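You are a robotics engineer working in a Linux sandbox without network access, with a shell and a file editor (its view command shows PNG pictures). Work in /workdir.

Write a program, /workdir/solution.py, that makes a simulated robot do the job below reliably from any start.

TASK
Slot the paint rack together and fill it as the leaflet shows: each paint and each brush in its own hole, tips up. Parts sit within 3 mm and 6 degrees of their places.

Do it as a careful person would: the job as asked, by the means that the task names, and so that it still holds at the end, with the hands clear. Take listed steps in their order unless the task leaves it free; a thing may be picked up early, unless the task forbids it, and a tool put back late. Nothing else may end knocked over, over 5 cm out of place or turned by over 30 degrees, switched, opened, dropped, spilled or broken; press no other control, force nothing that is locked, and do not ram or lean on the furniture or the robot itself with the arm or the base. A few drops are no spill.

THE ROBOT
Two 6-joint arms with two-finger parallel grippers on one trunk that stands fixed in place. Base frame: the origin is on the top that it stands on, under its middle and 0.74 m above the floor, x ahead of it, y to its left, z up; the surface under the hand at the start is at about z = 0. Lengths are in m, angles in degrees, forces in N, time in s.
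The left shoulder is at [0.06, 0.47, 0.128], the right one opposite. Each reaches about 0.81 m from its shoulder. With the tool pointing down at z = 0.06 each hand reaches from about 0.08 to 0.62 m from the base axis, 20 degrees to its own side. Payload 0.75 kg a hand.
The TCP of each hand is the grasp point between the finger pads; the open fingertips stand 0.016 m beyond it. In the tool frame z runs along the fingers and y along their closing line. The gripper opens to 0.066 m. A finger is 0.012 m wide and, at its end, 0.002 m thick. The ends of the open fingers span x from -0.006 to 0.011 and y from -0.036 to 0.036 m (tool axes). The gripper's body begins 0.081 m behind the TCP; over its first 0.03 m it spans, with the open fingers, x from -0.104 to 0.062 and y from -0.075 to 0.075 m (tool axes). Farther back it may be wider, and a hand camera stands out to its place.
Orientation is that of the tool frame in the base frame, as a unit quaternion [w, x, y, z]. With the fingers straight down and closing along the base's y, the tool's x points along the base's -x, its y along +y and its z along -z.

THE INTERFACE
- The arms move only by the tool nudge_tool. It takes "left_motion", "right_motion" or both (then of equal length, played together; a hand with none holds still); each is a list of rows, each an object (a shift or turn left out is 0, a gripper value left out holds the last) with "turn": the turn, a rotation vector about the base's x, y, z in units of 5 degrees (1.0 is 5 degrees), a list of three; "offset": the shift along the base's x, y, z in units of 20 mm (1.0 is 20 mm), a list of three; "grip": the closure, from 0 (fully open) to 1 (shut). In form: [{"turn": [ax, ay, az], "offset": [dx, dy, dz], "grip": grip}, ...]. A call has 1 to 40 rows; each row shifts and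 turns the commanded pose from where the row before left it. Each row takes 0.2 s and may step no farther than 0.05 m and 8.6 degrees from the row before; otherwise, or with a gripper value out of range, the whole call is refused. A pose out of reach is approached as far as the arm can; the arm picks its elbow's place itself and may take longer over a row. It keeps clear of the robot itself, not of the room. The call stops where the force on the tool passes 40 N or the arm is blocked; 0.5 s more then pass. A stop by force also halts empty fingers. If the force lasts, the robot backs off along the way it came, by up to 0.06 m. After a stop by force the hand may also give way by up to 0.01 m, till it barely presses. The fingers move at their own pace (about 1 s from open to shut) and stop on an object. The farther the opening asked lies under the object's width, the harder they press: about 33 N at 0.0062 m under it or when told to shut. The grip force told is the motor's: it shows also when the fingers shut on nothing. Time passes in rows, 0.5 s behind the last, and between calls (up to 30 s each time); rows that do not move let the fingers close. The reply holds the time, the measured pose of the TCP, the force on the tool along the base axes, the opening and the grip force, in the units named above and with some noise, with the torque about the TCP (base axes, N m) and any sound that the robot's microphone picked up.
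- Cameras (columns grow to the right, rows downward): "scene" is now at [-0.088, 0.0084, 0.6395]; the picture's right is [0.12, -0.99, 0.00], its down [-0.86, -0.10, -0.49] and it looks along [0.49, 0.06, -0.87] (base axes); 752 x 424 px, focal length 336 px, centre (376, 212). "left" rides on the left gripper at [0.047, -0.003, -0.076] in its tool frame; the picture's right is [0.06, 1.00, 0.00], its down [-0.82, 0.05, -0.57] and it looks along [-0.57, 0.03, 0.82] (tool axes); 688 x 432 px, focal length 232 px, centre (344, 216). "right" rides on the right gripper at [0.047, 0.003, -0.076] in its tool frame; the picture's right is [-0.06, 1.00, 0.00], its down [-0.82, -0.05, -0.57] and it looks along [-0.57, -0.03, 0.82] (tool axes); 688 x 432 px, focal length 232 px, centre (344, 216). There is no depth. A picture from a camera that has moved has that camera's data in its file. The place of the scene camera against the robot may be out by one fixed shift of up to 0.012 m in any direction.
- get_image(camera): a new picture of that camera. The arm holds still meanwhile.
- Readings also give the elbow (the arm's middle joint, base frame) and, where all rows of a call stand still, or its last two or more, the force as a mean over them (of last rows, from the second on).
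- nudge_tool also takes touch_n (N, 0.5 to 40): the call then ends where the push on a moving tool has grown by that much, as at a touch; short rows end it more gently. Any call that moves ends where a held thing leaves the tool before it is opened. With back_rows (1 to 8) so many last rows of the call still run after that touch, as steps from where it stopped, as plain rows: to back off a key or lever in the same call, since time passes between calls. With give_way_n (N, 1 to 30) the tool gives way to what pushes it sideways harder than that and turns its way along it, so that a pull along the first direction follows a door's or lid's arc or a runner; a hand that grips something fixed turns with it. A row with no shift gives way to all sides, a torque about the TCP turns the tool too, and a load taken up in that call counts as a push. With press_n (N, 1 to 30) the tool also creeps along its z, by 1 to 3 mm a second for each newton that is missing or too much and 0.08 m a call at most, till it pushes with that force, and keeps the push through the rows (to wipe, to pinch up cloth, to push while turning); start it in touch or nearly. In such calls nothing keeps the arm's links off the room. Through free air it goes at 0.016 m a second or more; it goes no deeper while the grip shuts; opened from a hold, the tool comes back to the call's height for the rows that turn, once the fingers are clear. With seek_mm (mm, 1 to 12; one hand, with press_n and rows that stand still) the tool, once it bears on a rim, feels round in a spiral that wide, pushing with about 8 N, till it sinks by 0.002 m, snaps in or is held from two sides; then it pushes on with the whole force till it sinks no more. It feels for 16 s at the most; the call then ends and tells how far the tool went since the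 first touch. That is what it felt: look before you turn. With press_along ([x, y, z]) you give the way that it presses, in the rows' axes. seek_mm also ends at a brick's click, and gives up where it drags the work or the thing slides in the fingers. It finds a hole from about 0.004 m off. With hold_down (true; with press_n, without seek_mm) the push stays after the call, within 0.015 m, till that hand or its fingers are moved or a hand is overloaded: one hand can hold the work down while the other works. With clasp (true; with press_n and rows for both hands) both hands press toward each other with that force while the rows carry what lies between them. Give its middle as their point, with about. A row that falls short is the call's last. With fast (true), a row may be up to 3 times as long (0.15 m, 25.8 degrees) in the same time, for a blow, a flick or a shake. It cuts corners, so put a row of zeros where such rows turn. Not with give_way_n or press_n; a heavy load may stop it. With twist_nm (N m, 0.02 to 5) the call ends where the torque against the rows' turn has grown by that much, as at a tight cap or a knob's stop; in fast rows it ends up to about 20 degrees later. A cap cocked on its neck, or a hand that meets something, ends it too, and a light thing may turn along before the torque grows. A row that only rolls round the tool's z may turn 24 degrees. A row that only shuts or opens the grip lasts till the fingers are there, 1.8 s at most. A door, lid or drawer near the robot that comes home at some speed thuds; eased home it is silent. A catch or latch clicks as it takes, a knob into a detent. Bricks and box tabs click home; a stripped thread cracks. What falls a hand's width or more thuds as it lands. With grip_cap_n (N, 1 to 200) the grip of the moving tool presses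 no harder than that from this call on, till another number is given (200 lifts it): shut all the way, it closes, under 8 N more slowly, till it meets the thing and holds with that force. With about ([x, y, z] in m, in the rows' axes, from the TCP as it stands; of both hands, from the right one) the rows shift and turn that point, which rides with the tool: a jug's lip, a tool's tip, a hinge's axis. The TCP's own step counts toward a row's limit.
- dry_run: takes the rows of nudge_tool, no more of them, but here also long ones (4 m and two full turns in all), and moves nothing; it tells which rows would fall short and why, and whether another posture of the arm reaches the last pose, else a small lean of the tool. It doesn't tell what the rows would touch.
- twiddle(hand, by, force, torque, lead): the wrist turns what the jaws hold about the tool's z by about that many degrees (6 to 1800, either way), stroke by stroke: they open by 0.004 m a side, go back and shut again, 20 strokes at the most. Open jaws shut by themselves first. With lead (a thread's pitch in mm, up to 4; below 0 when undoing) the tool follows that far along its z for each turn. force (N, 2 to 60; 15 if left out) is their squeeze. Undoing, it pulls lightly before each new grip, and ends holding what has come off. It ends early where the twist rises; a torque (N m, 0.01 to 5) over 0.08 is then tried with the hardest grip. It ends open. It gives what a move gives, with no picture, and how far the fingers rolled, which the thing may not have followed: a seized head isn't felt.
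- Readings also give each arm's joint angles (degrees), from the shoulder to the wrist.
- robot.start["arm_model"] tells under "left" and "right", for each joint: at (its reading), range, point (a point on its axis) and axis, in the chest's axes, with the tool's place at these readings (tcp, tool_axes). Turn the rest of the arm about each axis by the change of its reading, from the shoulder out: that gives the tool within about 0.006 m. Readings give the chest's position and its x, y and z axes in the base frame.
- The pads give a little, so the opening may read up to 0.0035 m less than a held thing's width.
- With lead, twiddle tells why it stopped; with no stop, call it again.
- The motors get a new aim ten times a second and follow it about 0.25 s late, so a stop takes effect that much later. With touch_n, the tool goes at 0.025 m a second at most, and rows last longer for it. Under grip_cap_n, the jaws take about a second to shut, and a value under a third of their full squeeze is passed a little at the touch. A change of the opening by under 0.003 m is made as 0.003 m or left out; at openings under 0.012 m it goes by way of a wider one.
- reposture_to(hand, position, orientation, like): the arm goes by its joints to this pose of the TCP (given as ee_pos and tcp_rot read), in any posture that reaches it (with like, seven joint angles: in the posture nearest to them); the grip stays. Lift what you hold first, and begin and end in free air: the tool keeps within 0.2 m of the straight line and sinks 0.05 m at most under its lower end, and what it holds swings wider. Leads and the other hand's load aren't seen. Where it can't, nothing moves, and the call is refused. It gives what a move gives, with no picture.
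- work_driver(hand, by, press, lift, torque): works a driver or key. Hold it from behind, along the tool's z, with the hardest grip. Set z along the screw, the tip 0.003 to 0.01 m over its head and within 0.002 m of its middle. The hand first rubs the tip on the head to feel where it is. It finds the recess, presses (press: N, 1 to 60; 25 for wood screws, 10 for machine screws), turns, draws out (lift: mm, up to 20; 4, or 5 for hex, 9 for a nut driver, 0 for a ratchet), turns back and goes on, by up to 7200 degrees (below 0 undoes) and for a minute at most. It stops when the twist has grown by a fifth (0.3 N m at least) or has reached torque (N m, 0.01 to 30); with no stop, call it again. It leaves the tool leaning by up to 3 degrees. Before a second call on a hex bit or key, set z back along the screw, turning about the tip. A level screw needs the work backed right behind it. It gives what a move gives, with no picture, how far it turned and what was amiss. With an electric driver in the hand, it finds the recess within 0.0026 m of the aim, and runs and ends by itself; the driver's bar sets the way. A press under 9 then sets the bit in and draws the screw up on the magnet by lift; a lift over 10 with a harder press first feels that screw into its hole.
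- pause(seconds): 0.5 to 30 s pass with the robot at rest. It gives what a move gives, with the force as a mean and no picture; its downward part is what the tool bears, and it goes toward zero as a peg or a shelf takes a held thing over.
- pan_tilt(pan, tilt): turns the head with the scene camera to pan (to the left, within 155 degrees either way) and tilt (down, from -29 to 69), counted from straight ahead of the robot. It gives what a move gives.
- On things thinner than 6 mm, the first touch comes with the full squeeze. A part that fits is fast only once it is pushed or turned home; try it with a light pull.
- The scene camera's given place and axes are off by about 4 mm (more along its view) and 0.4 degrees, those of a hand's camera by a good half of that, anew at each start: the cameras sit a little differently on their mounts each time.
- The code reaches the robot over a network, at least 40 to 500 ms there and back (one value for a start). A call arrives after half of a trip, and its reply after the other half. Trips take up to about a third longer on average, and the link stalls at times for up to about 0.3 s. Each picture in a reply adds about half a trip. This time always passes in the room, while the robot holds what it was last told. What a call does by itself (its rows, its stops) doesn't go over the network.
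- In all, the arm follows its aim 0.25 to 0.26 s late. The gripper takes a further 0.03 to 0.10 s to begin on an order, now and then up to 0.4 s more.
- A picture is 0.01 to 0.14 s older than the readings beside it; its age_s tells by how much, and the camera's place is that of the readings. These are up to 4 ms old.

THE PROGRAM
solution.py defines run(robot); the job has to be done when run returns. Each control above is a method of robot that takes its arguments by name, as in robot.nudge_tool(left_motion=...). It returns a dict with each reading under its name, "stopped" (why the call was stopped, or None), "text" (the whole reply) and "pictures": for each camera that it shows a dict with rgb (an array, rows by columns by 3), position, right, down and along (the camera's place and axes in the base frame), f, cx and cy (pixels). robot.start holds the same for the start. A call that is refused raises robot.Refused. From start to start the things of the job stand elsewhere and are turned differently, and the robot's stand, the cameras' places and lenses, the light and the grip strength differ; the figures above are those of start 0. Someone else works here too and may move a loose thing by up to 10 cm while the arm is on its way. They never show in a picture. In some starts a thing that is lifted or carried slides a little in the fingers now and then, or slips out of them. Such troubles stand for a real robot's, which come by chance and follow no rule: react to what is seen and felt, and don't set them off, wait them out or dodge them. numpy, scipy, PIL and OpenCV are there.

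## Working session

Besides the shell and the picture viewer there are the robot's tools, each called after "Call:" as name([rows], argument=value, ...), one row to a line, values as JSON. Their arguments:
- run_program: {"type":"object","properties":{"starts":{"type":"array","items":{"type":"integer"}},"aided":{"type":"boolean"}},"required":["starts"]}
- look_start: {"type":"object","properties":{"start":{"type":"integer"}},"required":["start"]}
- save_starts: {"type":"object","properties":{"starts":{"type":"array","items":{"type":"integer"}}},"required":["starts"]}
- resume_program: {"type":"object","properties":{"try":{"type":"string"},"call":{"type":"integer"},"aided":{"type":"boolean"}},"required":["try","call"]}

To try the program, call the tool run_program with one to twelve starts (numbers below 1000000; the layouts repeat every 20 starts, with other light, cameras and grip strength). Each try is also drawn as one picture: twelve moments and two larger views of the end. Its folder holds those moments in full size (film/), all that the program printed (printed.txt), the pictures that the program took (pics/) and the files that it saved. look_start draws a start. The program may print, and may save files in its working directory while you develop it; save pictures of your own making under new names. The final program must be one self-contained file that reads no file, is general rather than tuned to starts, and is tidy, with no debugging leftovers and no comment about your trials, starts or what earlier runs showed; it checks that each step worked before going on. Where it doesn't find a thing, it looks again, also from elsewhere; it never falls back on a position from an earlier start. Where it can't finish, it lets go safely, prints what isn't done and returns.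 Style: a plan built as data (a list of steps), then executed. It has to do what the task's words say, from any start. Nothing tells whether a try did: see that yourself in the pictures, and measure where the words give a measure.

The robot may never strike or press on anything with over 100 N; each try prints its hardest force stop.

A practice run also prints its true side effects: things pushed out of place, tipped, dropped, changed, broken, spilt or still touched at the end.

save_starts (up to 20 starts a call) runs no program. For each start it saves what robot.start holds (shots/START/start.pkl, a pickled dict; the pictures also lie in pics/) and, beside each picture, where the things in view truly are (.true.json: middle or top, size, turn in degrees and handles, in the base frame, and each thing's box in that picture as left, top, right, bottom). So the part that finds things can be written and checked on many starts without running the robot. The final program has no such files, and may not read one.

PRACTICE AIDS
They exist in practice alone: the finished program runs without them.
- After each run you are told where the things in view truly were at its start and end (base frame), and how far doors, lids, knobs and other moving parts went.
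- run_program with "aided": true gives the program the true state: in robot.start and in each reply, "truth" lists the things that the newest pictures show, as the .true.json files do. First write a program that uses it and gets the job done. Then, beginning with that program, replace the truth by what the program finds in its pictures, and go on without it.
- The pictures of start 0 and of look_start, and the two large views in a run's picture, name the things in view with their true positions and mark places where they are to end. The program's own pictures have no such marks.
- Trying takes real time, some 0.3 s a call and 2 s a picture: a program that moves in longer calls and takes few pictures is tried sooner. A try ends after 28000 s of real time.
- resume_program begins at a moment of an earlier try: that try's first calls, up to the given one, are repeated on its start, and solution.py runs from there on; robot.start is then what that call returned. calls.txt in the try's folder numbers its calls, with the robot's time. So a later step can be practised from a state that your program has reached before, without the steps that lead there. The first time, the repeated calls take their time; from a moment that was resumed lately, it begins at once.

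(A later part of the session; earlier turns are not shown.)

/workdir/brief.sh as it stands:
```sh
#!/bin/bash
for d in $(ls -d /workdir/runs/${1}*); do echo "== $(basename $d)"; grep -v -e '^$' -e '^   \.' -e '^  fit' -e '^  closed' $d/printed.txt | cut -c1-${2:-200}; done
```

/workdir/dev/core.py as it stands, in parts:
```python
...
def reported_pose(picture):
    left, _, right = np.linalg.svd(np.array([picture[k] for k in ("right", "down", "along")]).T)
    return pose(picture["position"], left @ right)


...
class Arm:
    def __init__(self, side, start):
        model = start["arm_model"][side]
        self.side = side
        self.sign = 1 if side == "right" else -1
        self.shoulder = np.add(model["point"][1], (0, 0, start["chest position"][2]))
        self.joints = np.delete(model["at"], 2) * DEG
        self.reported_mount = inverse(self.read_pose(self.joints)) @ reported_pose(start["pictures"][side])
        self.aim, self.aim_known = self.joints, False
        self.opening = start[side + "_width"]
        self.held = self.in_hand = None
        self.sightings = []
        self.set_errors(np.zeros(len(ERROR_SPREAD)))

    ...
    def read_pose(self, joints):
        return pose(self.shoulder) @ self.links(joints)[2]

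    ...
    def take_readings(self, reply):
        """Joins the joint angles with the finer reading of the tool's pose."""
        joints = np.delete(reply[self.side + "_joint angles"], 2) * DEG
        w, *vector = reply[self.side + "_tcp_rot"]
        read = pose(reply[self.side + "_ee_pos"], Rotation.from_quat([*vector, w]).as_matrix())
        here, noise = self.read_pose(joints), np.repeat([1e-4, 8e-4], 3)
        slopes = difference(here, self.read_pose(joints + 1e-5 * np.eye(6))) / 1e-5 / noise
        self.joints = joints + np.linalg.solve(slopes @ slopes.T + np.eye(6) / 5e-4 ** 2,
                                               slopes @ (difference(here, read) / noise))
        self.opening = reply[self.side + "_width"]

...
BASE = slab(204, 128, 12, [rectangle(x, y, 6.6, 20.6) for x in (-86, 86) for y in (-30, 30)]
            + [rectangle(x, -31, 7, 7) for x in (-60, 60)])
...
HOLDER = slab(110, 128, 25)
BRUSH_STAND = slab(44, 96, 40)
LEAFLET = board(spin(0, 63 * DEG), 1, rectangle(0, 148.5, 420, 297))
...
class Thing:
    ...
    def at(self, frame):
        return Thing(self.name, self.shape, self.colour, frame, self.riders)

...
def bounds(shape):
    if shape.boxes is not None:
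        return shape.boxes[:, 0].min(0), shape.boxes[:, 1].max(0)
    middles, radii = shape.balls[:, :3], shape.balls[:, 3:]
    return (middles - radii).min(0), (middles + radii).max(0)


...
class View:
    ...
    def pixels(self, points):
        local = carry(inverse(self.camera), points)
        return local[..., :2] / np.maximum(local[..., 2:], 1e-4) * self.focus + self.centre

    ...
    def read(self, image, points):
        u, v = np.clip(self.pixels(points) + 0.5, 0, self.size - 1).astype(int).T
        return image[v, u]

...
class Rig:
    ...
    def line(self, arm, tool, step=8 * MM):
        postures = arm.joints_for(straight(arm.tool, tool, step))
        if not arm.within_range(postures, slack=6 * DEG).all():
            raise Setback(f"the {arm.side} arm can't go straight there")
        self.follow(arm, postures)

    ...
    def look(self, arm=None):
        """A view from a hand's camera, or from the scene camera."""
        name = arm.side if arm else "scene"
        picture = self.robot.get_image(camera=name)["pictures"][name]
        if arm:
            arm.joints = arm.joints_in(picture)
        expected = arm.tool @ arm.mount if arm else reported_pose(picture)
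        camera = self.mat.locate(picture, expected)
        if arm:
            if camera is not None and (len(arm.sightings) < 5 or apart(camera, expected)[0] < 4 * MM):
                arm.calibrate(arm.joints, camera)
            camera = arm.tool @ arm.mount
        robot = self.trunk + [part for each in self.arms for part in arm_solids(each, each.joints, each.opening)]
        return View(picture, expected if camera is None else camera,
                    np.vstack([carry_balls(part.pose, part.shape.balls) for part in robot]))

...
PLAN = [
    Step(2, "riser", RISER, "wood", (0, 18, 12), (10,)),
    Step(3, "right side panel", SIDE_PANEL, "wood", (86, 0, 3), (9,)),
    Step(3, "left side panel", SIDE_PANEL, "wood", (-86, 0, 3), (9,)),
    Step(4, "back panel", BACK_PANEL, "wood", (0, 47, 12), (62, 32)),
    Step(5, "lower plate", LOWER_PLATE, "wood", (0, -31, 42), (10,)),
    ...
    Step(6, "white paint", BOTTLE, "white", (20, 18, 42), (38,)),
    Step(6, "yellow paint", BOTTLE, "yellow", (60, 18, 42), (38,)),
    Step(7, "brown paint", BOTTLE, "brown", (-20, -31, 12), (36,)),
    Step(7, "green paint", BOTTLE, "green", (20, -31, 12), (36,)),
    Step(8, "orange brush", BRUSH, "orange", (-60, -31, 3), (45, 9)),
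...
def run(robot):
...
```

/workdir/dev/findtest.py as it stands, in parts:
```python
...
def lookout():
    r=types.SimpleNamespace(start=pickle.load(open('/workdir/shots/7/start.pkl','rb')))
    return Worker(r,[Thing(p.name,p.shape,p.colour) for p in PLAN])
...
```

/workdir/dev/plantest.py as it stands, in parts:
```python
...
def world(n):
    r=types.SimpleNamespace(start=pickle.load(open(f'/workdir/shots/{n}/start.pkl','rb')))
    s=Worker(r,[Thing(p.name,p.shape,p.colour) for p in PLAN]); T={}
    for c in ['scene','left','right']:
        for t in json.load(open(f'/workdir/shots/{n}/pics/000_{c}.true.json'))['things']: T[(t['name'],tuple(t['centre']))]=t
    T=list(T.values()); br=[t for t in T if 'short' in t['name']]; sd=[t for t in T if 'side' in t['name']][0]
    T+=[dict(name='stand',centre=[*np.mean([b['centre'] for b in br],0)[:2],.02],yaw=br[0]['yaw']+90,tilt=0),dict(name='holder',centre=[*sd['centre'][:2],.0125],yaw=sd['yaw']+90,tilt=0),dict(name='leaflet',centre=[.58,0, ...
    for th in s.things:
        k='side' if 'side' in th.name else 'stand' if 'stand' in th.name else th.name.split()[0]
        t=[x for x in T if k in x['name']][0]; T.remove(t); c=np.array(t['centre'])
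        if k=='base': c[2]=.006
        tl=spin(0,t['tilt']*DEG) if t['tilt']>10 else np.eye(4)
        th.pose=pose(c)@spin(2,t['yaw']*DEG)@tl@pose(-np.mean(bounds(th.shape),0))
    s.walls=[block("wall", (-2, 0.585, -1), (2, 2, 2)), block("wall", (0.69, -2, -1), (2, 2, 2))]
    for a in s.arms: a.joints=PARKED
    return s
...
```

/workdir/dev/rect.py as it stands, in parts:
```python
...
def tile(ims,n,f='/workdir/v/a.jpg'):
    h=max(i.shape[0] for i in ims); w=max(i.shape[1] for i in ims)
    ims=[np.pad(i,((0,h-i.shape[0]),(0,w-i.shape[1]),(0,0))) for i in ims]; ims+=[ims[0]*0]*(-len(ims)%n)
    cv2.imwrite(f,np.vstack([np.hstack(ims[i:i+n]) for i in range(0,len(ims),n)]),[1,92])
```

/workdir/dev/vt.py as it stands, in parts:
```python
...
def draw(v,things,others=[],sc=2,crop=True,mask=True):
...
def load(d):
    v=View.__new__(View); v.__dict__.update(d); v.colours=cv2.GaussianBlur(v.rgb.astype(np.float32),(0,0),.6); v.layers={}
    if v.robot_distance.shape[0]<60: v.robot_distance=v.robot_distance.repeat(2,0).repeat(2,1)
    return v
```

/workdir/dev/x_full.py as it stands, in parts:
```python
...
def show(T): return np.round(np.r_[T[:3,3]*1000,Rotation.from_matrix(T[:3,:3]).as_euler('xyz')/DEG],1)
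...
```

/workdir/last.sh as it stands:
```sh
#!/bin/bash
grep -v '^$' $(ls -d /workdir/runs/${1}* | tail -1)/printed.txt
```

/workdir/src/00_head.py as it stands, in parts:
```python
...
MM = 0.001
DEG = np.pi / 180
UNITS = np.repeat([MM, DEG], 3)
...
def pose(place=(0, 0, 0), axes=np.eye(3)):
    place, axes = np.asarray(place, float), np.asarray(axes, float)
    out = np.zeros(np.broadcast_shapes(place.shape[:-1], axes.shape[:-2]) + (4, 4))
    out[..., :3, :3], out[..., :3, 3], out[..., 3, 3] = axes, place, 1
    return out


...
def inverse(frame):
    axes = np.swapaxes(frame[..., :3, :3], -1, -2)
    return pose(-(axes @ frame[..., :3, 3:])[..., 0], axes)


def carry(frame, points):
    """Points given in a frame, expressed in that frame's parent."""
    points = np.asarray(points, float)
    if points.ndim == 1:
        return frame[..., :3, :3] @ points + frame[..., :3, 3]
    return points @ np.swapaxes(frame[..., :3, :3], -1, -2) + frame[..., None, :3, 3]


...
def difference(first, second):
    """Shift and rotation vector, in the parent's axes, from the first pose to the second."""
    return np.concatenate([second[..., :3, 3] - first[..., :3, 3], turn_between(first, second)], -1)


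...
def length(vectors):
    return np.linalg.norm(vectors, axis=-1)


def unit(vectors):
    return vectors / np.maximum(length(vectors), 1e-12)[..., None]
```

```bash
cd /workdir
cat > dev/lg.py <<'E'
import sys; sys.path.insert(0,'/workdir')
from dev.vt import *
import glob,types
np.set_printoptions(precision=1)
SH={p.name:(p.shape,p.colour) for p in PLAN}; SH.update({'base':(BASE,'wood'),'holder':(HOLDER,'wood'),'leaflet':(LEAFLET,'white'),'brush stand':(BRUSH_STAND,'wood')})
def log(r): return pickle.load(open(glob.glob(f'/workdir/runs/{r}*')[0]+'/log.pkl','rb'))
def things(l): return {n:Thing(n,*SH[n],p) for n,p in l['things']}
def truth(l,k): return [t for t in l['truth'] or [] if k in t['name']]
def pic(l,name,sc=4,over=True,T=None):
    D=things(l); t=D.pop(name); v=load(l)
    if T is not None: t=t.at(T)
    a=draw(v,[t],list(D.values()),sc=sc,mask=False,crop=False) if over else cv2.resize(v.rgb[:,:,::-1],None,fx=sc,fy=sc,interpolation=cv2.INTER_CUBIC)
    lo,hi=bounds(t.shape); P=(v.pixels(carry(t.pose,np.array(list(itertools.product(*zip(lo,hi))))))+.5)*sc
    lo=np.clip(P.min(0)-20,0,v.size*sc-40).astype(int); hi=np.clip(P.max(0)+20,40,v.size*sc).astype(int); return a[lo[1]:hi[1],lo[0]:hi[0]]
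E
./last.sh 018_start27 | grep -v '^   \.' | sed -n '/STEP black paint 373/,/STEP white/p' | cut -c1-120 | grep -v 'fit base'
```

```text
STEP black paint 373 720 507
 route 379 l[0,0,60]w16l0
  fit black paint [86] [ 0.1  0.7 -0.   0.   0.   0. ] 0.76 66
  closed 381 11 [ 0.6  0.3 -0.3 -0.7 -0.1  0.6] 0.0163
  fit black paint [87, 88] [-0.1 -1.6 -0.2 -0.   0.1  0. ] 0.74 178
  fit black paint [89, 90] [-3.1 -1.1 -4.   1.3  2.8 -0.1] 0.72 181
 lower False 401 22 [ 0.8  0.6 34.   0.2 -0.4 -0.1] tips [-0.3 -1.2 64.6] 0.0163
  fit black paint [91, 92] [-2.3 -4.6  1.2 -2.5  2.3 -0.1] 0.71 176
 lower False 426 19 [ 1.4 -0.1 34.3 -0.  -1.2 -0.8] tips [-0.4 -2.1 63.6] 0.0163
  fit black paint [93, 94] [ 0.2 -2.   0.4 -0.   0.  -0.1] 0.69 176
 lower False 448 19 [ 0.3 -1.3 33.5  0.1 -0.4  0. ] tips [-1.1 -2.4 63.4] 0.0163
  fit black paint [95, 96] [ 1.3 -2.3  1.1 -0.7 -1.2 -0.2] 0.69 178
 lower False 470 15 [ 0.7 -0.5 34.1 -0.  -1.3 -0. ] tips [-1.7 -2.9 62.8] 0.0163
black paint: it would not slide in
STEP grey paint 487 876 617
 route 493 l[0,0,60]w16l15
  !! 494 ['heard: thud'] 0.0302 0.066
  fit grey paint [100] [0. 0. 0. 0. 0. 0.] 0 0
  closed 495 6 [-1.5 -0.3 -0.5 -0.1 -0.2  0.4] 0.016
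  fit grey paint [101, 102] [ 0.1 -1.3  2.9 -0.4  0.1 -0.1] 0.6 166
  fit grey paint [103, 104] [-1.3 -2.   3.9 -1.6  0.3 -0.2] 0.56 161
 lower False 511 23 [-1.6  0.3  6.1  1.1  0.6 -0.1] tips [ 1.9  1.  52.8] 0.0159
  fit grey paint [105, 106] [-0.6 -1.4  1.4  1.   0.  -0. ] 0.77 160
 lower False 537 21 [-1.8  1.   7.4  0.7  1.  -0.5] tips [ 2.2  0.4 51.5] 0.0161
  fit grey paint [107, 108] [-0.9 -1.6  0.  -0.   0.1 -0.1] 0.68 162
 lower False 561 19 [-1.3  0.4  6.9  1.   0.8  0.2] tips [ 2.   0.6 51.6] 0.0161
  fit grey paint [109, 110] [-2.  -2.2  0.7 -0.3  1.8 -0.2] 0.61 165
 lower False 583 22 [-3.2  1.5  8.1  1.1  0.8  0.3] tips [ 2.4  0.5 50.5] 0.0163
grey paint: it would not slide in
STEP white paint 607 1052 770
```

```bash
cd /workdir && cat > t1.py <<'E'
from dev.lg import *
L=log('018_start27')
ims=[]
for i,n in((89,'black'),(90,'black'),(103,'grey'),(104,'grey')):
    for o in (0,1): 
        a=pic(L[i],n+' paint',4,o); ims.append(a if a.shape[0]>a.shape[1] else np.rot90(a))
h=max(i.shape[0] for i in ims); im=np.hstack([np.pad(i,((0,h-i.shape[0]),(0,0),(0,0))) for i in ims]); cv2.imwrite('v/a.jpg',(255*(im/255)**.7).astype('u1')); print(im.shape)
for i in list(range(87,97))+list(range(101,111)):
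    n='black' if i<100 else 'grey'; T=truth(L[i],n); B=truth(L[i],'rack base'); D=things(L[i])
    if T: print(i,L[i]['cam'],np.array(T[0]['centre'])*1000,T[0]['tilt'],T[0]['foot_top_z'],carry(D[n+' paint'].pose,(0,0,.0395))*1000, B and B[0]['centre'],show(D['base'].pose))
E
python3 t1.py
```

```text
(572, 2514, 3)
87 left [369.  50. 137.] 0 [0.097, 0.176] [369.   52.1 137.5] [0.353, -0.011, 0.011] [352.8 -10.7   0.5  -0.1   0.1 -86.2]
88 right [369.  50. 137.] 0 [0.097, 0.176] [369.   52.1 137.5] [0.353, -0.011, 0.011] [352.8 -10.7   0.5  -0.1   0.1 -86.2]
89 left [366.  47. 124.] 0 [0.085, 0.164] [366.8  50.  125.1] [0.353, -0.011, 0.011] [352.3 -11.   -0.2   0.    0.  -86.2]
90 right [366.  47. 124.] 0 [0.085, 0.164] [366.8  50.  125.1] [0.353, -0.011, 0.011] [352.3 -11.   -0.2   0.    0.  -86.2]
91 left [366.  47. 130.] 3 [0.09, 0.17] [366.4  50.6 126.3] [0.353, -0.011, 0.011] [352.4 -11.1  -0.3   0.1  -0.1 -86.4]
92 right [366.  47. 130.] 3 [0.09, 0.17] [366.4  50.6 126.3] [0.353, -0.011, 0.011] [352.4 -11.1  -0.3   0.1  -0.1 -86.4]
93 left [366.  48. 129.] 6 [0.088, 0.17] [365.9  50.7 126.5] [0.353, -0.011, 0.011] [352.9 -11.6  -0.5   0.4  -0.1 -86.2]
94 right [366.  48. 129.] 6 [0.088, 0.17] [365.9  50.7 126.5] [0.353, -0.011, 0.011] [352.9 -11.6  -0.5   0.4  -0.1 -86.2]
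95 left [368.  48. 129.] 9 [0.087, 0.17] [368.1  51.  125.4] [0.353, -0.011, 0.011] [353.1 -11.2  -0.3   0.2  -0.1 -86.3]
96 right [368.  48. 129.] 9 [0.087, 0.17] [368.1  51.  125.4] [0.353, -0.011, 0.011] [353.1 -11.2  -0.3   0.2  -0.1 -86.3]
101 left [372.   8. 139.] 1 [0.099, 0.179] [372.4   9.7 138.6] [0.353, -0.011, 0.011] [353.1 -11.1  -0.3   0.   -0.  -86.3]
102 right [372.   8. 139.] 0 [0.099, 0.179] [372.4   9.7 138.6] [0.353, -0.011, 0.011] [353.1 -11.1  -0.3   0.   -0.  -86.3]
103 left [369.   8. 125.] 1 [0.085, 0.164] [370.7  10.7 127.5] [0.353, -0.011, 0.011] [353.4 -11.    0.3  -0.1   0.1 -86.2]
104 right [369.   8. 124.] 1 [0.085, 0.164] [370.7  10.7 127.5] [0.353, -0.011, 0.011] [353.4 -11.    0.3  -0.1   0.1 -86.2]
105 left [369.   8. 120.] 2 [0.08, 0.161] [370.2  10.9 127. ] [0.353, -0.011, 0.011] [353.4 -10.9   0.4  -0.1   0.1 -86.3]
106 right [369.   8. 120.] 2 [0.08, 0.161] [370.2  10.9 127. ] [0.353, -0.011, 0.011] [353.4 -10.9   0.4  -0.1   0.1 -86.3]
107 left [369.   9. 120.] 2 [0.08, 0.16] [370.3  11.7 127.5] [0.353, -0.011, 0.011] [353.2 -10.8   0.4  -0.1   0.1 -86.5]
108 right [369.   9. 120.] 2 [0.08, 0.16] [370.3  11.7 127.5] [0.353, -0.011, 0.011] [353.2 -10.8   0.4  -0.1   0.1 -86.5]
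109 left [369.   8. 120.] 1 [0.08, 0.16] [370.4  11.3 127.5] [0.353, -0.011, 0.011] [353.  -10.8   0.2  -0.1   0.1 -86.5]
110 right [369.   8. 120.] 1 [0.08, 0.16] [370.4  11.3 127.5] [0.353, -0.011, 0.011] [353.  -10.8   0.2  -0.1   0.1 -86.5]
```

View /workdir/v/a.jpg

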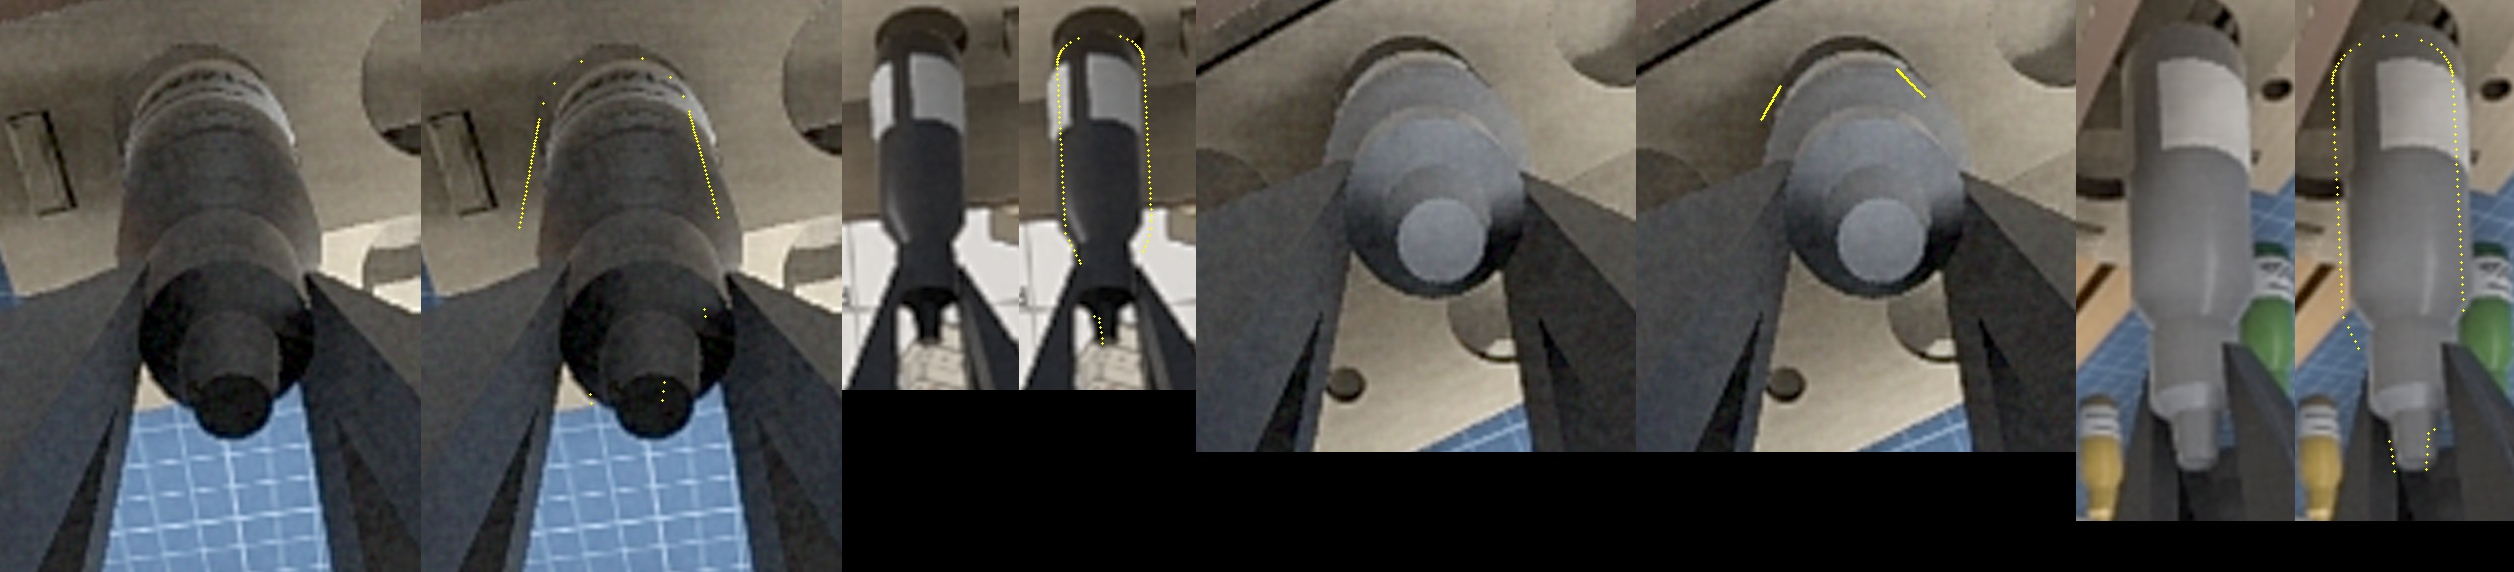

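```bash
cd /workdir && cat > t1.py <<'E'
from dev.lg import *
import json
for r in ('018_start27','018_start22'):
    tr=pickle.load(open(f'runs/{r}/trace.pkl','rb')); J=sorted(glob.glob(f'runs/{r}/pics/*.json')); J=[j for j in J if '/000_' not in j and 'true' not in j]
    st=pickle.load(open('shots/7/start.pkl','rb')); A={h:Arm(h,st) for h in('left','right')}
    print(len(J),sum(t[1]=='get_image' for t in tr),J[:2],open(J[0]).read()[:300])
    k=0
    for n,kind,kw,rep in tr[:480]:
        if kind!='get_image': last=rep; continue
        if k>=len(J): break
        p=json.load(open(J[k])); k+=1; h=kw['camera']
        if h=='left' and k%3==0:
            w,*v=last[h+'_tcp_rot']; T=pose(last[h+'_ee_pos'],Rotation.from_quat([*v,w]).as_matrix())
            F=A[h].read_pose(np.delete(last[h+'_joint angles'],2)*DEG)
            print(n,show(inverse(T)@reported_pose(p)),difference(F,T)/UNITS,last['chest position'],last['chest axes'][0])
print(st['arm_model']['left'])
E
python3 t1.py
```

```text
328 328 ['runs/018_start27/pics/004_left.json', 'runs/018_start27/pics/005_right.json'] {"position": [0.3159, 0.2033, 0.2867], "right": [-0.0549, 0.9985, 0.0113], "down": [0.8232, 0.0389, 0.5664], "along": [0.5651, 0.0404, -0.824], "f": 232.1, "cx": 344.0, "cy": 216.0, "age_s": 0.084}
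8 [ 46.6  -3.4 -75.5 -35.1  -0.1  86.5] [ 0.  -0.2 -0.3 -0.  -0.   0. ] [-0.0, -0.0001, 0.128] [1.0, 0.0, 0.0]
14 [ 46.6  -2.6 -75.9 -35.2  -0.   86.7] [-0.1 -0.2 -0.  -0.1  0.1  0.2] [-0.0, -0.0001, 0.128] [1.0, 0.0, 0.0]
77 [ 47.2  -3.4 -75.2 -35.1  -0.1  86.5] [ 0.2 -0.1  0.3 -0.1  0.   0.1] [-0.0, -0.0001, 0.128] [1.0, 0.0, 0.0]
97 [ 466.   -89.3   71.1  -38.1   38.  -174.3] [-0.3  0.3 -0.2  0.1  0.1 -0. ] [-0.0, -0.0001, 0.128] [1.0, 0.0, 0.0]
120 [-404.1  -30.   199.1  -50.1   56.2  -10.6] [-0.5 -0.3 -0.6  0.1  0.1 -0. ] [-0.0, -0.0001, 0.128] [1.0, 0.0, 0.0]
154 [ 425.6 -396.  -352.7   25.6   -1.2  -89.6] [-0.1  0.   0.   0.1  0.   0.1] [-0.0, -0.0001, 0.128] [1.0, 0.0, 0.0]
158 [ 384.8  163.9 -174.7  -22.7   10.    60.7] [-0.1 -0.1 -0.5  0.1 -0.   0. ] [-0.0, -0.0001, 0.128] [1.0, 0.0, 0.0]
172 [ -17.2  449.6 -230.9  -39.9   -1.4  -78.7] [ 0.2  0.2  0.4  0.1  0.1 -0. ] [-0.0, -0.0001, 0.128] [1.0, 0.0, 0.0]
231 [ 105.9 -387.6  151.8  -87.5   -2.1   82.7] [ 0.1 -0.  -0.5  0.1  0.1  0. ] [-0.0, -0.0001, 0.128] [1.0, 0.0, 0.0]
235 [-284.7   46.6 -190.3  -69.1   11.  -111. ] [-0.1  0.1  0.1 -0.1 -0.1  0. ] [-0.0, -0.0001, 0.128] [1.0, 0.0, 0.0]
251 [ 111.   503.1 -448.5   30.2  -18.8    5.4] [-0.2  0.1 -0.5  0.1  0.1 -0. ] [-0.0, -0.0001, 0.128] [1.0, 0.0, 0.0]
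331 [-150.4 -117.    85.8  -36.7  -39.6 -130.3] [ 0.3  0.3 -0.2  0.1  0.1 -0. ] [-0.0, -0.0001, 0.128] [1.0, 0.0, 0.0]
354 [-111.8  -26.1  117.1   50.4  -46.6  147.1] [-0.3 -0.3  0.1 -0.   0.1 -0.1] [-0.0, -0.0001, 0.128] [1.0, 0.0, 0.0]
377 [  49.4 -442.5   92.5   18.9    1.8  -82.8] [ 0.2 -0.  -0.2  0.  -0.1  0.1] [-0.0, -0.0001, 0.128] [1.0, 0.0, 0.0]
381 [  46.   327.  -121.3  -66.5    2.2  167.4] [ 0.   0.3 -0.4  0.1  0.1  0.1] [-0.0, -0.0001, 0.128] [1.0, 0.0, 0.0]
400 [-115.5 -320.8 -221.8  -41.    -1.6 -103.1] [-0.  -0.2  0.5  0.  -0.   0.1] [-0.0, -0.0001, 0.128] [1.0, 0.0, 0.0]
469 [  41.1 -121.2  -27.5  -92.5   -6.6   18.1] [-0.1  0.   0.3 -0.1 -0.   0. ] [-0.0, -0.0001, 0.128] [1.0, 0.0, 0.0]
84 84 ['runs/018_start22/pics/004_left.json', 'runs/018_start22/pics/005_right.json'] {"position": [0.2812, 0.1302, 0.3229], "right": [-0.0557, 0.9984, 0.0098], "down": [0.8216, 0.0403, 0.5686], "along": [0.5673, 0.0397, -0.8226], "f": 232.1, "cx": 344.0, "cy": 216.0, "age_s": 0.099}
8 [ 47.   -2.4 -75.3 -35.   -0.   86.5] [ 0.4  0.1 -0.1  0.1 -0.1  0. ] [0.0004, -0.0, 0.128] [1.0, 0.0, 0.0]
14 [ 47.7  -2.5 -75.6 -34.9  -0.   86.4] [ 0.3 -0.1 -0.2 -0.1 -0.  -0. ] [0.0004, -0.0, 0.128] [1.0, 0.0, 0.0]
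80 [ 47.3  -2.8 -76.1 -35.   -0.   86.5] [-0.5 -0.1 -0.2  0.   0.1 -0. ] [0.0004, -0.0, 0.128] [1.0, 0.0, 0.0]
96 [ 46.3  -2.6 -75.4 -35.1  -0.   86.4] [ 0.5  0.1  0.   0.1 -0.1  0. ] [0.0004, -0.0, 0.128] [1.0, 0.0, 0.0]
125 [ 46.6  -2.8 -75.6 -35.1   0.   86.4] [ 0.5  0.3 -0.2 -0.  -0.   0. ] [0.0004, -0.0, 0.128] [1.0, 0.0, 0.0]
129 [ 47.   -2.6 -75.5 -35.   -0.1  86.6] [ 0.5 -0.2 -0.  -0.1 -0.1  0.1] [0.0004, -0.0, 0.128] [1.0, 0.0, 0.0]
141 [ 46.4  -2.8 -75.4 -35.    0.1  86.5] [ 0.4 -0.2  0.  -0.  -0.2 -0. ] [0.0004, -0.0, 0.128] [1.0, 0.0, 0.0]
231 [ 46.9  -2.6 -76.2 -35.1  -0.   86.5] [ 0.1  0.   0.4 -0.1 -0.   0.1] [0.0004, -0.0, 0.128] [1.0, 0.0, 0.0]
257 [ 46.5  -2.3 -75.6 -35.1   0.1  86.4] [-0.1 -0.2 -0.5 -0.   0.1 -0. ] [0.0004, -0.0, 0.128] [1.0, 0.0, 0.0]
275 [ 47.3  -2.8 -75.8 -35.1  -0.   86.6] [0.  0.4 0.  0.1 0.1 0.1] [0.0004, -0.0, 0.128] [1.0, 0.0, 0.0]
354 [ 46.7  -2.5 -75.5 -35.1   0.1  86.5] [ 0.1  0.1 -0.  -0.   0.  -0. ] [0.0004, -0.0, 0.128] [1.0, 0.0, 0.0]
{'at': [41.93, 12.03, 0.0, 77.79, 0.01, 91.1, 41.66], 'range': [[-175.0, 175.0], [-104.0, 70.0], [0.0, 0.0], [2.0, 178.0], [-175.0, 175.0], [-105.0, 126.0], [-175.0, 175.0]], 'point': [[0.06, 0.47, -0.048], [0.06, 0.47, 0.0], [0.06, 0.47, 0.0], [0.1499, 0.3893, 0.281], [0.2987, 0.2556, 0.2816], [0.3731, 0.1888, 0.282], [0.3718, 0.1899, 0.1772]], 'axis': [[0.0, 0.0, -1.0], [0.6682, 0.744, 0.0], [0.0, 0.0, 0.0], [0.6682, 0.744, 0.0], [-0.744, 0.6682, -0.0031], [0.6682, 0.744, -0.0001], [0.012, -0.0106, 0.9999]], 'slides': [False, False, False, False, False, False, False], 'tcp': [0.3707, 0.1909, 0.0822], 'tool_axes': [[-0.9999, 0.0039, 0.0113], [0.0041, 0.9999, 0.0106], [-0.0112, 0.0106, -0.9999]]}
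```

```bash
cd /workdir && cat > t1.py <<'E'
from dev.lg import *
import json,os
np.set_printoptions(precision=2)
M=[]
for n in range(20):
    st=pickle.load(open(f'shots/{n}/start.pkl','rb')); M.append(show(Arm('left',st).reported_mount))
print(np.mean(M,0),np.std(M,0))
A={h:Arm(h,st) for h in('left','right')}
for r in ('018_start27','018_start22'):
    tr=pickle.load(open(f'runs/{r}/trace.pkl','rb')); R={'left':[],'right':[]}
    for n,kind,kw,rep in tr:
        if kind!='get_image': last=rep; lk=list(kw)[0]; continue
        h=kw['camera']
        if h=='scene': continue
        p=json.load(open(f'runs/{r}/pics/{n:03d}_{h}.json'))
        w,*v=last[h+'_tcp_rot']; T=pose(last[h+'_ee_pos'],Rotation.from_quat([*v,w]).as_matrix())
        R[h].append(show(inverse(T)@reported_pose(p)))
        if 392<n<430 and h=='left': print(n,R[h][-1],lk,last[h+'_ee_pos'],last[h+'_joint angles'])
    for h in R: print(h,np.mean(R[h],0),np.std(R[h],0))
L=log('018_start27')
for i in range(86,93): print(i,L[i]['call'],show(L[i]['tools'][0]),show(inverse(L[i]['tools'][0])@things(L[i])['black paint'].pose))
E
python3 t1.py
```

```text
[ 47.02  -2.78 -75.5  -35.15  -0.    86.5 ] [0.52 0.53 0.14 0.04 0.05 0.05]Traceback (most recent call last):
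  File "/workdir/t1.py", line 15, in <module>
    p=json.load(open(f'runs/{r}/pics/{n:03d}_{h}.json'))
                ~~~~^^^^^^^^^^^^^^^^^^^^^^^^^^^^^^^^^^^
FileNotFoundError: [Errno 2] No such file or directory: 'runs/018_start27/pics/008_left.json'
```

```bash
cd /workdir && head -16 runs/018_start27/calls.txt | tr '\n' ';'; ls runs/018_start27/pics | grep json | head -14 | tr '\n' ' '; python3 - <<'E'
s=open('t1.py').read()
s=s.replace("p=json.load(open(f'runs/{r}/pics/{n:03d}_{h}.json'))","p=json.load(open(J[h].pop(0)))").replace("R={'left':[],'right':[]}","R={'left':[],'right':[]}; J={h:sorted(glob.glob(f'runs/{r}/pics/*{h}.json'),key=lambda x:(len(x),x))[1:] for h in R}")
open('t1.py','w').write(s)
E
python3 t1.py
```

```text
1 1.5 s pan_tilt;2 2.5 s reposture_to;3 3.6 s reposture_to;4 3.9 s get_image;5 4.6 s get_image;6 9.3 s nudge_tool;7 12.6 s nudge_tool;8 12.9 s get_image;9 16.8 s nudge_tool;10 17.2 s get_image;11 25.1 s nudge_tool;12 25.4 s get_image;13 29.0 s nudge_tool;14 29.3 s get_image;15 35.5 s nudge_tool;16 35.8 s get_image;000_left.json 000_right.json 000_scene.json 004_left.json 005_right.json 009_left.json 012_left.json 015_left.json 017_left.json 020_left.json 022_left.json 026_right.json 029_right.json 032_right.json [ 47.02  -2.78 -75.5  -35.15  -0.    86.5 ] [0.52 0.53 0.14 0.04 0.05 0.05]
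396 [ 47.1   -1.88 -75.44 -35.3    0.17  86.61] right_motion [0.3654, 0.054, 0.1717] [53.2, 34.9, 0.0, 49.1, 1.3, 96.8, -136.4]
400 [ 46.97  -2.05 -75.34 -35.22   0.18  86.65] left_motion [0.3625, 0.0513, 0.1596] [53.6, 34.8, 0.0, 51.7, 1.4, 94.4, -136.6]
425 [ 47.23  -1.53 -75.7  -35.2    0.08  86.56] left_motion [0.3609, 0.0529, 0.1643] [54.0, 31.7, 0.0, 56.0, 0.5, 90.5, -136.2]
left [ 46.96  -2.88 -75.5  -35.11  -0.04  86.57] [0.41 0.65 0.33 0.13 0.11 0.07]
right [ 46.85   2.86 -76.17 -35.08  -0.01  93.49] [0.49 0.35 0.49 0.13 0.11 0.08]
left [ 46.88  -2.66 -75.68 -35.08   0.02  86.52] [0.43 0.28 0.27 0.06 0.06 0.06]
right [ 47.05   2.72 -76.21 -35.1    0.05  93.41] [0.3  0.31 0.69 0.14 0.1  0.06]
86 381 [236.84 118.18 128.73 179.84   0.28  29.99] [   4.45   -3.48  127.75 -179.7     0.21   29.99]
87 396 [364.97  50.17 172.4  179.11   0.41 -11.31] [   4.07   -3.87   74.3  -178.95   -0.17   29.4 ]
88 397 [364.97  50.17 172.4  179.11   0.41 -11.31] [   4.07   -3.87   74.3  -178.95   -0.17   29.4 ]
89 400 [362.07  47.64 160.13 179.09   0.43 -11.84] [   4.75   -4.69   74.42 -178.73   -0.15   29.39]
90 401 [362.07  47.64 160.13 179.09   0.43 -11.84] [   4.75   -4.69   74.42 -178.73   -0.15   29.39]
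91 425 [360.66  48.76 165.44 177.99  -2.13 -11.77] [   2.18   -5.75   78.67 -179.35   -3.1    29.42]
92 426 [360.66  48.76 165.44 177.99  -2.13 -11.77] [   2.18   -5.75   78.67 -179.35   -3.1    29.42]
```

```bash
cd /workdir && ./brief.sh 018_start27 150 | sed -n '/STEP orange brush 1407/,$p' | head -24; cat > t1.py <<'E'
from dev.lg import *
L=log('018_start27')
ims=[]
I=[l['id'] for l in L if 1413<l['call']<1520]
for i in I:
    T=truth(L[i],'orange'); D=things(L[i])
    if T and L[i]['cam']=='right': print(i,L[i]['call'],np.array(T[0]['centre'])*1000,T[0]['tilt'],T[0]['foot_top_z'],T[0]['size'],carry(D['orange brush'].pose,(0,0,.074))*1000)
for i in I[:5]:
    for o in (0,1): 
        a=pic(L[i],'orange brush',3,o); ims.append(a if a.shape[0]>a.shape[1] else np.rot90(a))
ims=[a[:700,:260] for a in ims]
h=max(i.shape[0] for i in ims); im=np.hstack([np.pad(i,((0,h-i.shape[0]),(0,0),(0,0))) for i in ims]); cv2.imwrite('v/a.jpg',(255*(im/255)**.7).astype('u1')); print(im.shape)
E
python3 t1.py
```

```text
STEP orange brush 1407 2385 1866
 route 1413 r[0,0,88]w11l15
 lower False 1444 33 [-1.1 -0.   3.2  1.1  1.2 -0.7] tips [-4.9  0.6 77.3] 0.0094
 lower False 1480 21 [-1.3  0.2  3.9  1.   1.1 -0.3] tips [-3.9  0.3 76.2] 0.0094
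 lower False 1504 26 [-1.9  0.3  5.3  0.5  0.8 -0.9] tips [-4.1  0.4 74.6] 0.0094
 lower False 1533 25 [-1.8  0.8  6.9  1.   1.4 -0.3] tips [-3.9  0.4 73. ] 0.0094
orange brush: it would not slide in
STEP teal brush 1560 2597 2099
 route 1565 r[0,0,88]w11l15
  !! 1566 ['heard: thud'] 0.0658 0.0252
 lower False 1584 26 [-1.2  1.1  4.8  0.4  1.   0.8] tips [-3.   2.2 81.3] 0.0095
 lower False 1613 27 [-1.2  0.7  4.4  0.8  0.6  0.3] tips [-2.9  2.2 81.5] 0.0095
 lower False 1643 25 [-1.7  1.   4.6  0.4  1.3  1.3] tips [-3.1  2.3 80.9] 0.0095
 lower False 1671 25 [-1.8  1.2  4.5  0.8  1.3  0.1] tips [-2.9  2.2 81. ] 0.0095
teal brush: it would not slide in
STEP orange brush 1698 2786 2298
GONE ['orange brush'] [277, 278, 279]
FOUND 1716 2 orange brush NONE
orange brush: the orange brush is nowhere to be seen
STEP teal brush 1717 2839 2340
 route 1720 r[-3,2,81]w10l16
 lower False 1728 34 [-1.8  1.4  3.9  0.3  1.4  1.1] tips [-3.5  2.6 81.7] 0.0095
 lower False 1765 32 [-0.6 -0.1  3.   0.4  0.6  0.3] tips [-3.4  2.7 81.8] 0.0095
 lower False 1800 34 [-1.3  1.   2.5  0.4  1.4  1.1] tips [-3.2  2.6 82.5] 0.0095
252 1415 [ 515. -355.   74.] 0 [0.0, 0.148] [0.011, 0.011, 0.148] [ 516.1 -354.2   74.2]
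254 1440 [317.  46. 140.] 1 [0.066, 0.214] [0.011, 0.011, 0.148] [318.5  47.4 140.3]
256 1444 [318.  47. 124.] 1 [0.05, 0.198] [0.011, 0.011, 0.148] [318.2  46.3 125.5]
258 1480 [318.  47. 127.] 2 [0.053, 0.202] [0.011, 0.011, 0.148] [317.3  45.5 128.8]
260 1504 [317.  46. 125.] 1 [0.051, 0.199] [0.011, 0.011, 0.148] [316.2  45.  127.7]
(627, 1808, 3)
```

View /workdir/v/a.jpg

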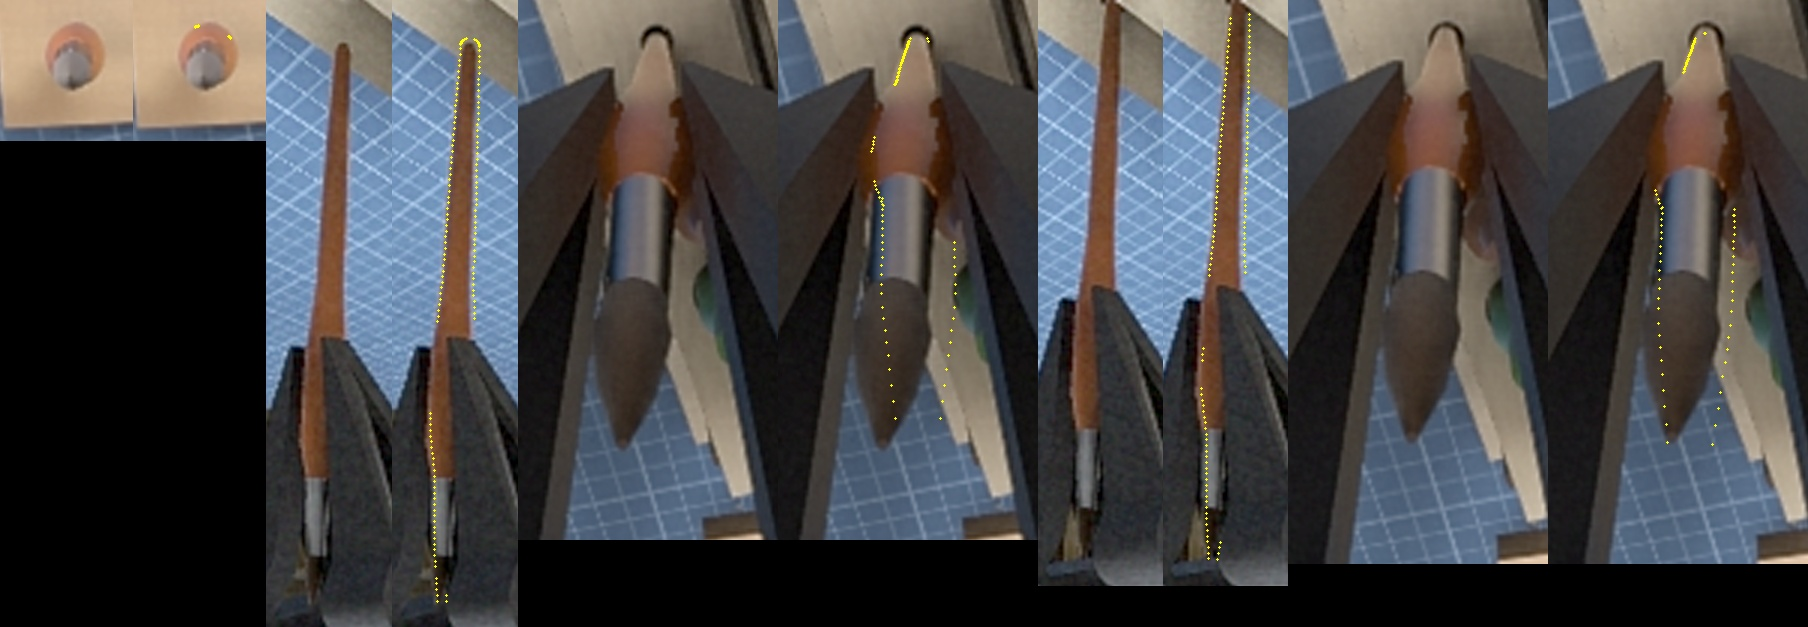

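```bash
cd /workdir && cat > t1.py <<'E'
from dev.lg import *
L=log('018_start27')
def strip(l,name,H,R,sc=8):
    T=truth(l,name.split()[0])[0]; P=things(l)[name].pose; ax=P[:3,2]; c=np.array(T['centre'])-ax*H/2000; v=load(l)
    side=unit(np.cross(ax,v.eye-c)); z,r=np.meshgrid(np.arange(-6,H+6,1/sc),np.arange(-R,R,1/sc))
    uv=v.pixels((c+z[...,None]*ax*MM+r[...,None]*side*MM).reshape(-1,3)).reshape(z.shape+(2,))
    im=cv2.remap(v.rgb,uv.astype('f'),None,cv2.INTER_CUBIC); g=length(cv2.Sobel(cv2.blur(im.astype('f'),(13,1)),-1,0,1)); o=[]
    for zz in range(2,H,6):
        col=g[:,(zz+6)*sc]; m=len(col)//2; o.append(f"{zz}:{(m+4+col[m+4:].argmax()-col[:m-4].argmax())/sc:.1f}")
    print(l['id'],name,round(length(v.eye-c-ax*H/2000),3),round(np.arcsin(unit(v.eye-c-ax*H/2000)@ax)/DEG),' '.join(o))
    im=(255*(im[:,:,::-1]/255)**.7).astype('u1')
    for zz in range(0,H+5,10): cv2.line(im,((zz+6)*sc,0),((zz+6)*sc,12),(0,255,255)); cv2.putText(im,str(zz),((zz+6)*sc+2,12),0,.4,(0,255,255))
    return im
def best(name,k):
    C=[]
    for l in L:
        T=truth(l,name.split()[0]); D=things(l)
        if T and name in D and T[0]['tilt']<1.5 and l['cam']!='scene':
            d=l['eye']-T[0]['centre']; C.append((length(d)/max(.05,length(d[:2])/length(d))**3,l['id']))
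    return [i for _,i in sorted(C)[:k]]
A=[strip(L[i],n,148,9) for n in('orange brush','teal brush') for i in best(n,2)]
B=[strip(L[i],n,79,16,7) for n in('black paint','green paint','yellow paint','brown paint') for i in best(n,1)]
tile(A+[np.hstack(B[:2]),np.hstack(B[2:])],1)
cv2.imwrite('v/a.jpg',np.vstack([a[:,:1274] for a in A+[np.hstack(B[:2]),np.hstack(B[2:])]]))
E
python3 t1.py
```

```text
253 orange brush 0.203 23 2:4.1 8:4.5 14:4.9 20:5.5 26:5.5 32:6.1 38:6.5 44:6.8 50:7.1 56:6.9 62:7.4 68:8.2 74:9.4 80:14.0 86:13.2 92:11.9 98:7.0 104:7.5 110:6.5 116:4.8 122:6.2 128:7.0 134:4.5 140:5.4 146:3.8
76 orange brush 0.206 27 2:7.0 8:6.2 14:13.0 20:7.2 26:9.6 32:13.2 38:6.0 44:13.9 50:12.6 56:7.0 62:10.6 68:8.9 74:15.5 80:4.5 86:17.6 92:1.6 98:8.4 104:9.4 110:9.5 116:9.5 122:9.5 128:9.5 134:9.5 140:9.5 146:9.5
76 teal brush 0.194 28 2:1.6 8:8.4 14:2.0 20:13.6 26:8.6 32:7.2 38:6.0 44:6.6 50:6.9 56:6.8 62:6.8 68:10.9 74:9.0 80:9.6 86:10.2 92:10.5 98:10.4 104:10.5 110:9.5 116:9.5 122:9.5 128:9.5 134:9.5 140:9.5 146:9.5
275 teal brush 0.202 27 2:3.8 8:4.4 14:5.6 20:5.4 26:5.8 32:7.1 38:7.6 44:7.0 50:11.0 56:7.1 62:7.0 68:8.4 74:9.2 80:9.8 86:14.6 92:14.6 98:13.6 104:13.4 110:14.5 116:15.8 122:10.0 128:11.5 134:11.1 140:11.4 146:11.2
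188 black paint 0.16 20 2:23.4 8:20.6 14:19.7 20:17.0 26:9.1 32:9.7 38:25.7 44:24.0 50:13.3 56:16.9 62:17.0 68:3.1 74:8.3
193 green paint 0.183 19 2:16.6 8:16.6 14:16.6 20:16.6 26:16.6 32:16.6 38:16.6 44:16.6 50:16.6 56:16.6 62:16.6 68:16.6 74:16.6
140 yellow paint 0.111 39 2:23.3 8:20.1 14:25.1 20:26.6 26:24.9 32:24.7 38:24.1 44:24.6 50:26.0 56:18.6 62:12.9 68:16.4 74:18.1
223 brown paint 0.204 25 2:24.0 8:24.6 14:18.4 20:23.9 26:23.7 32:24.1 38:24.3 44:23.9 50:18.4 56:17.1 62:21.0 68:29.4 74:9.0
```

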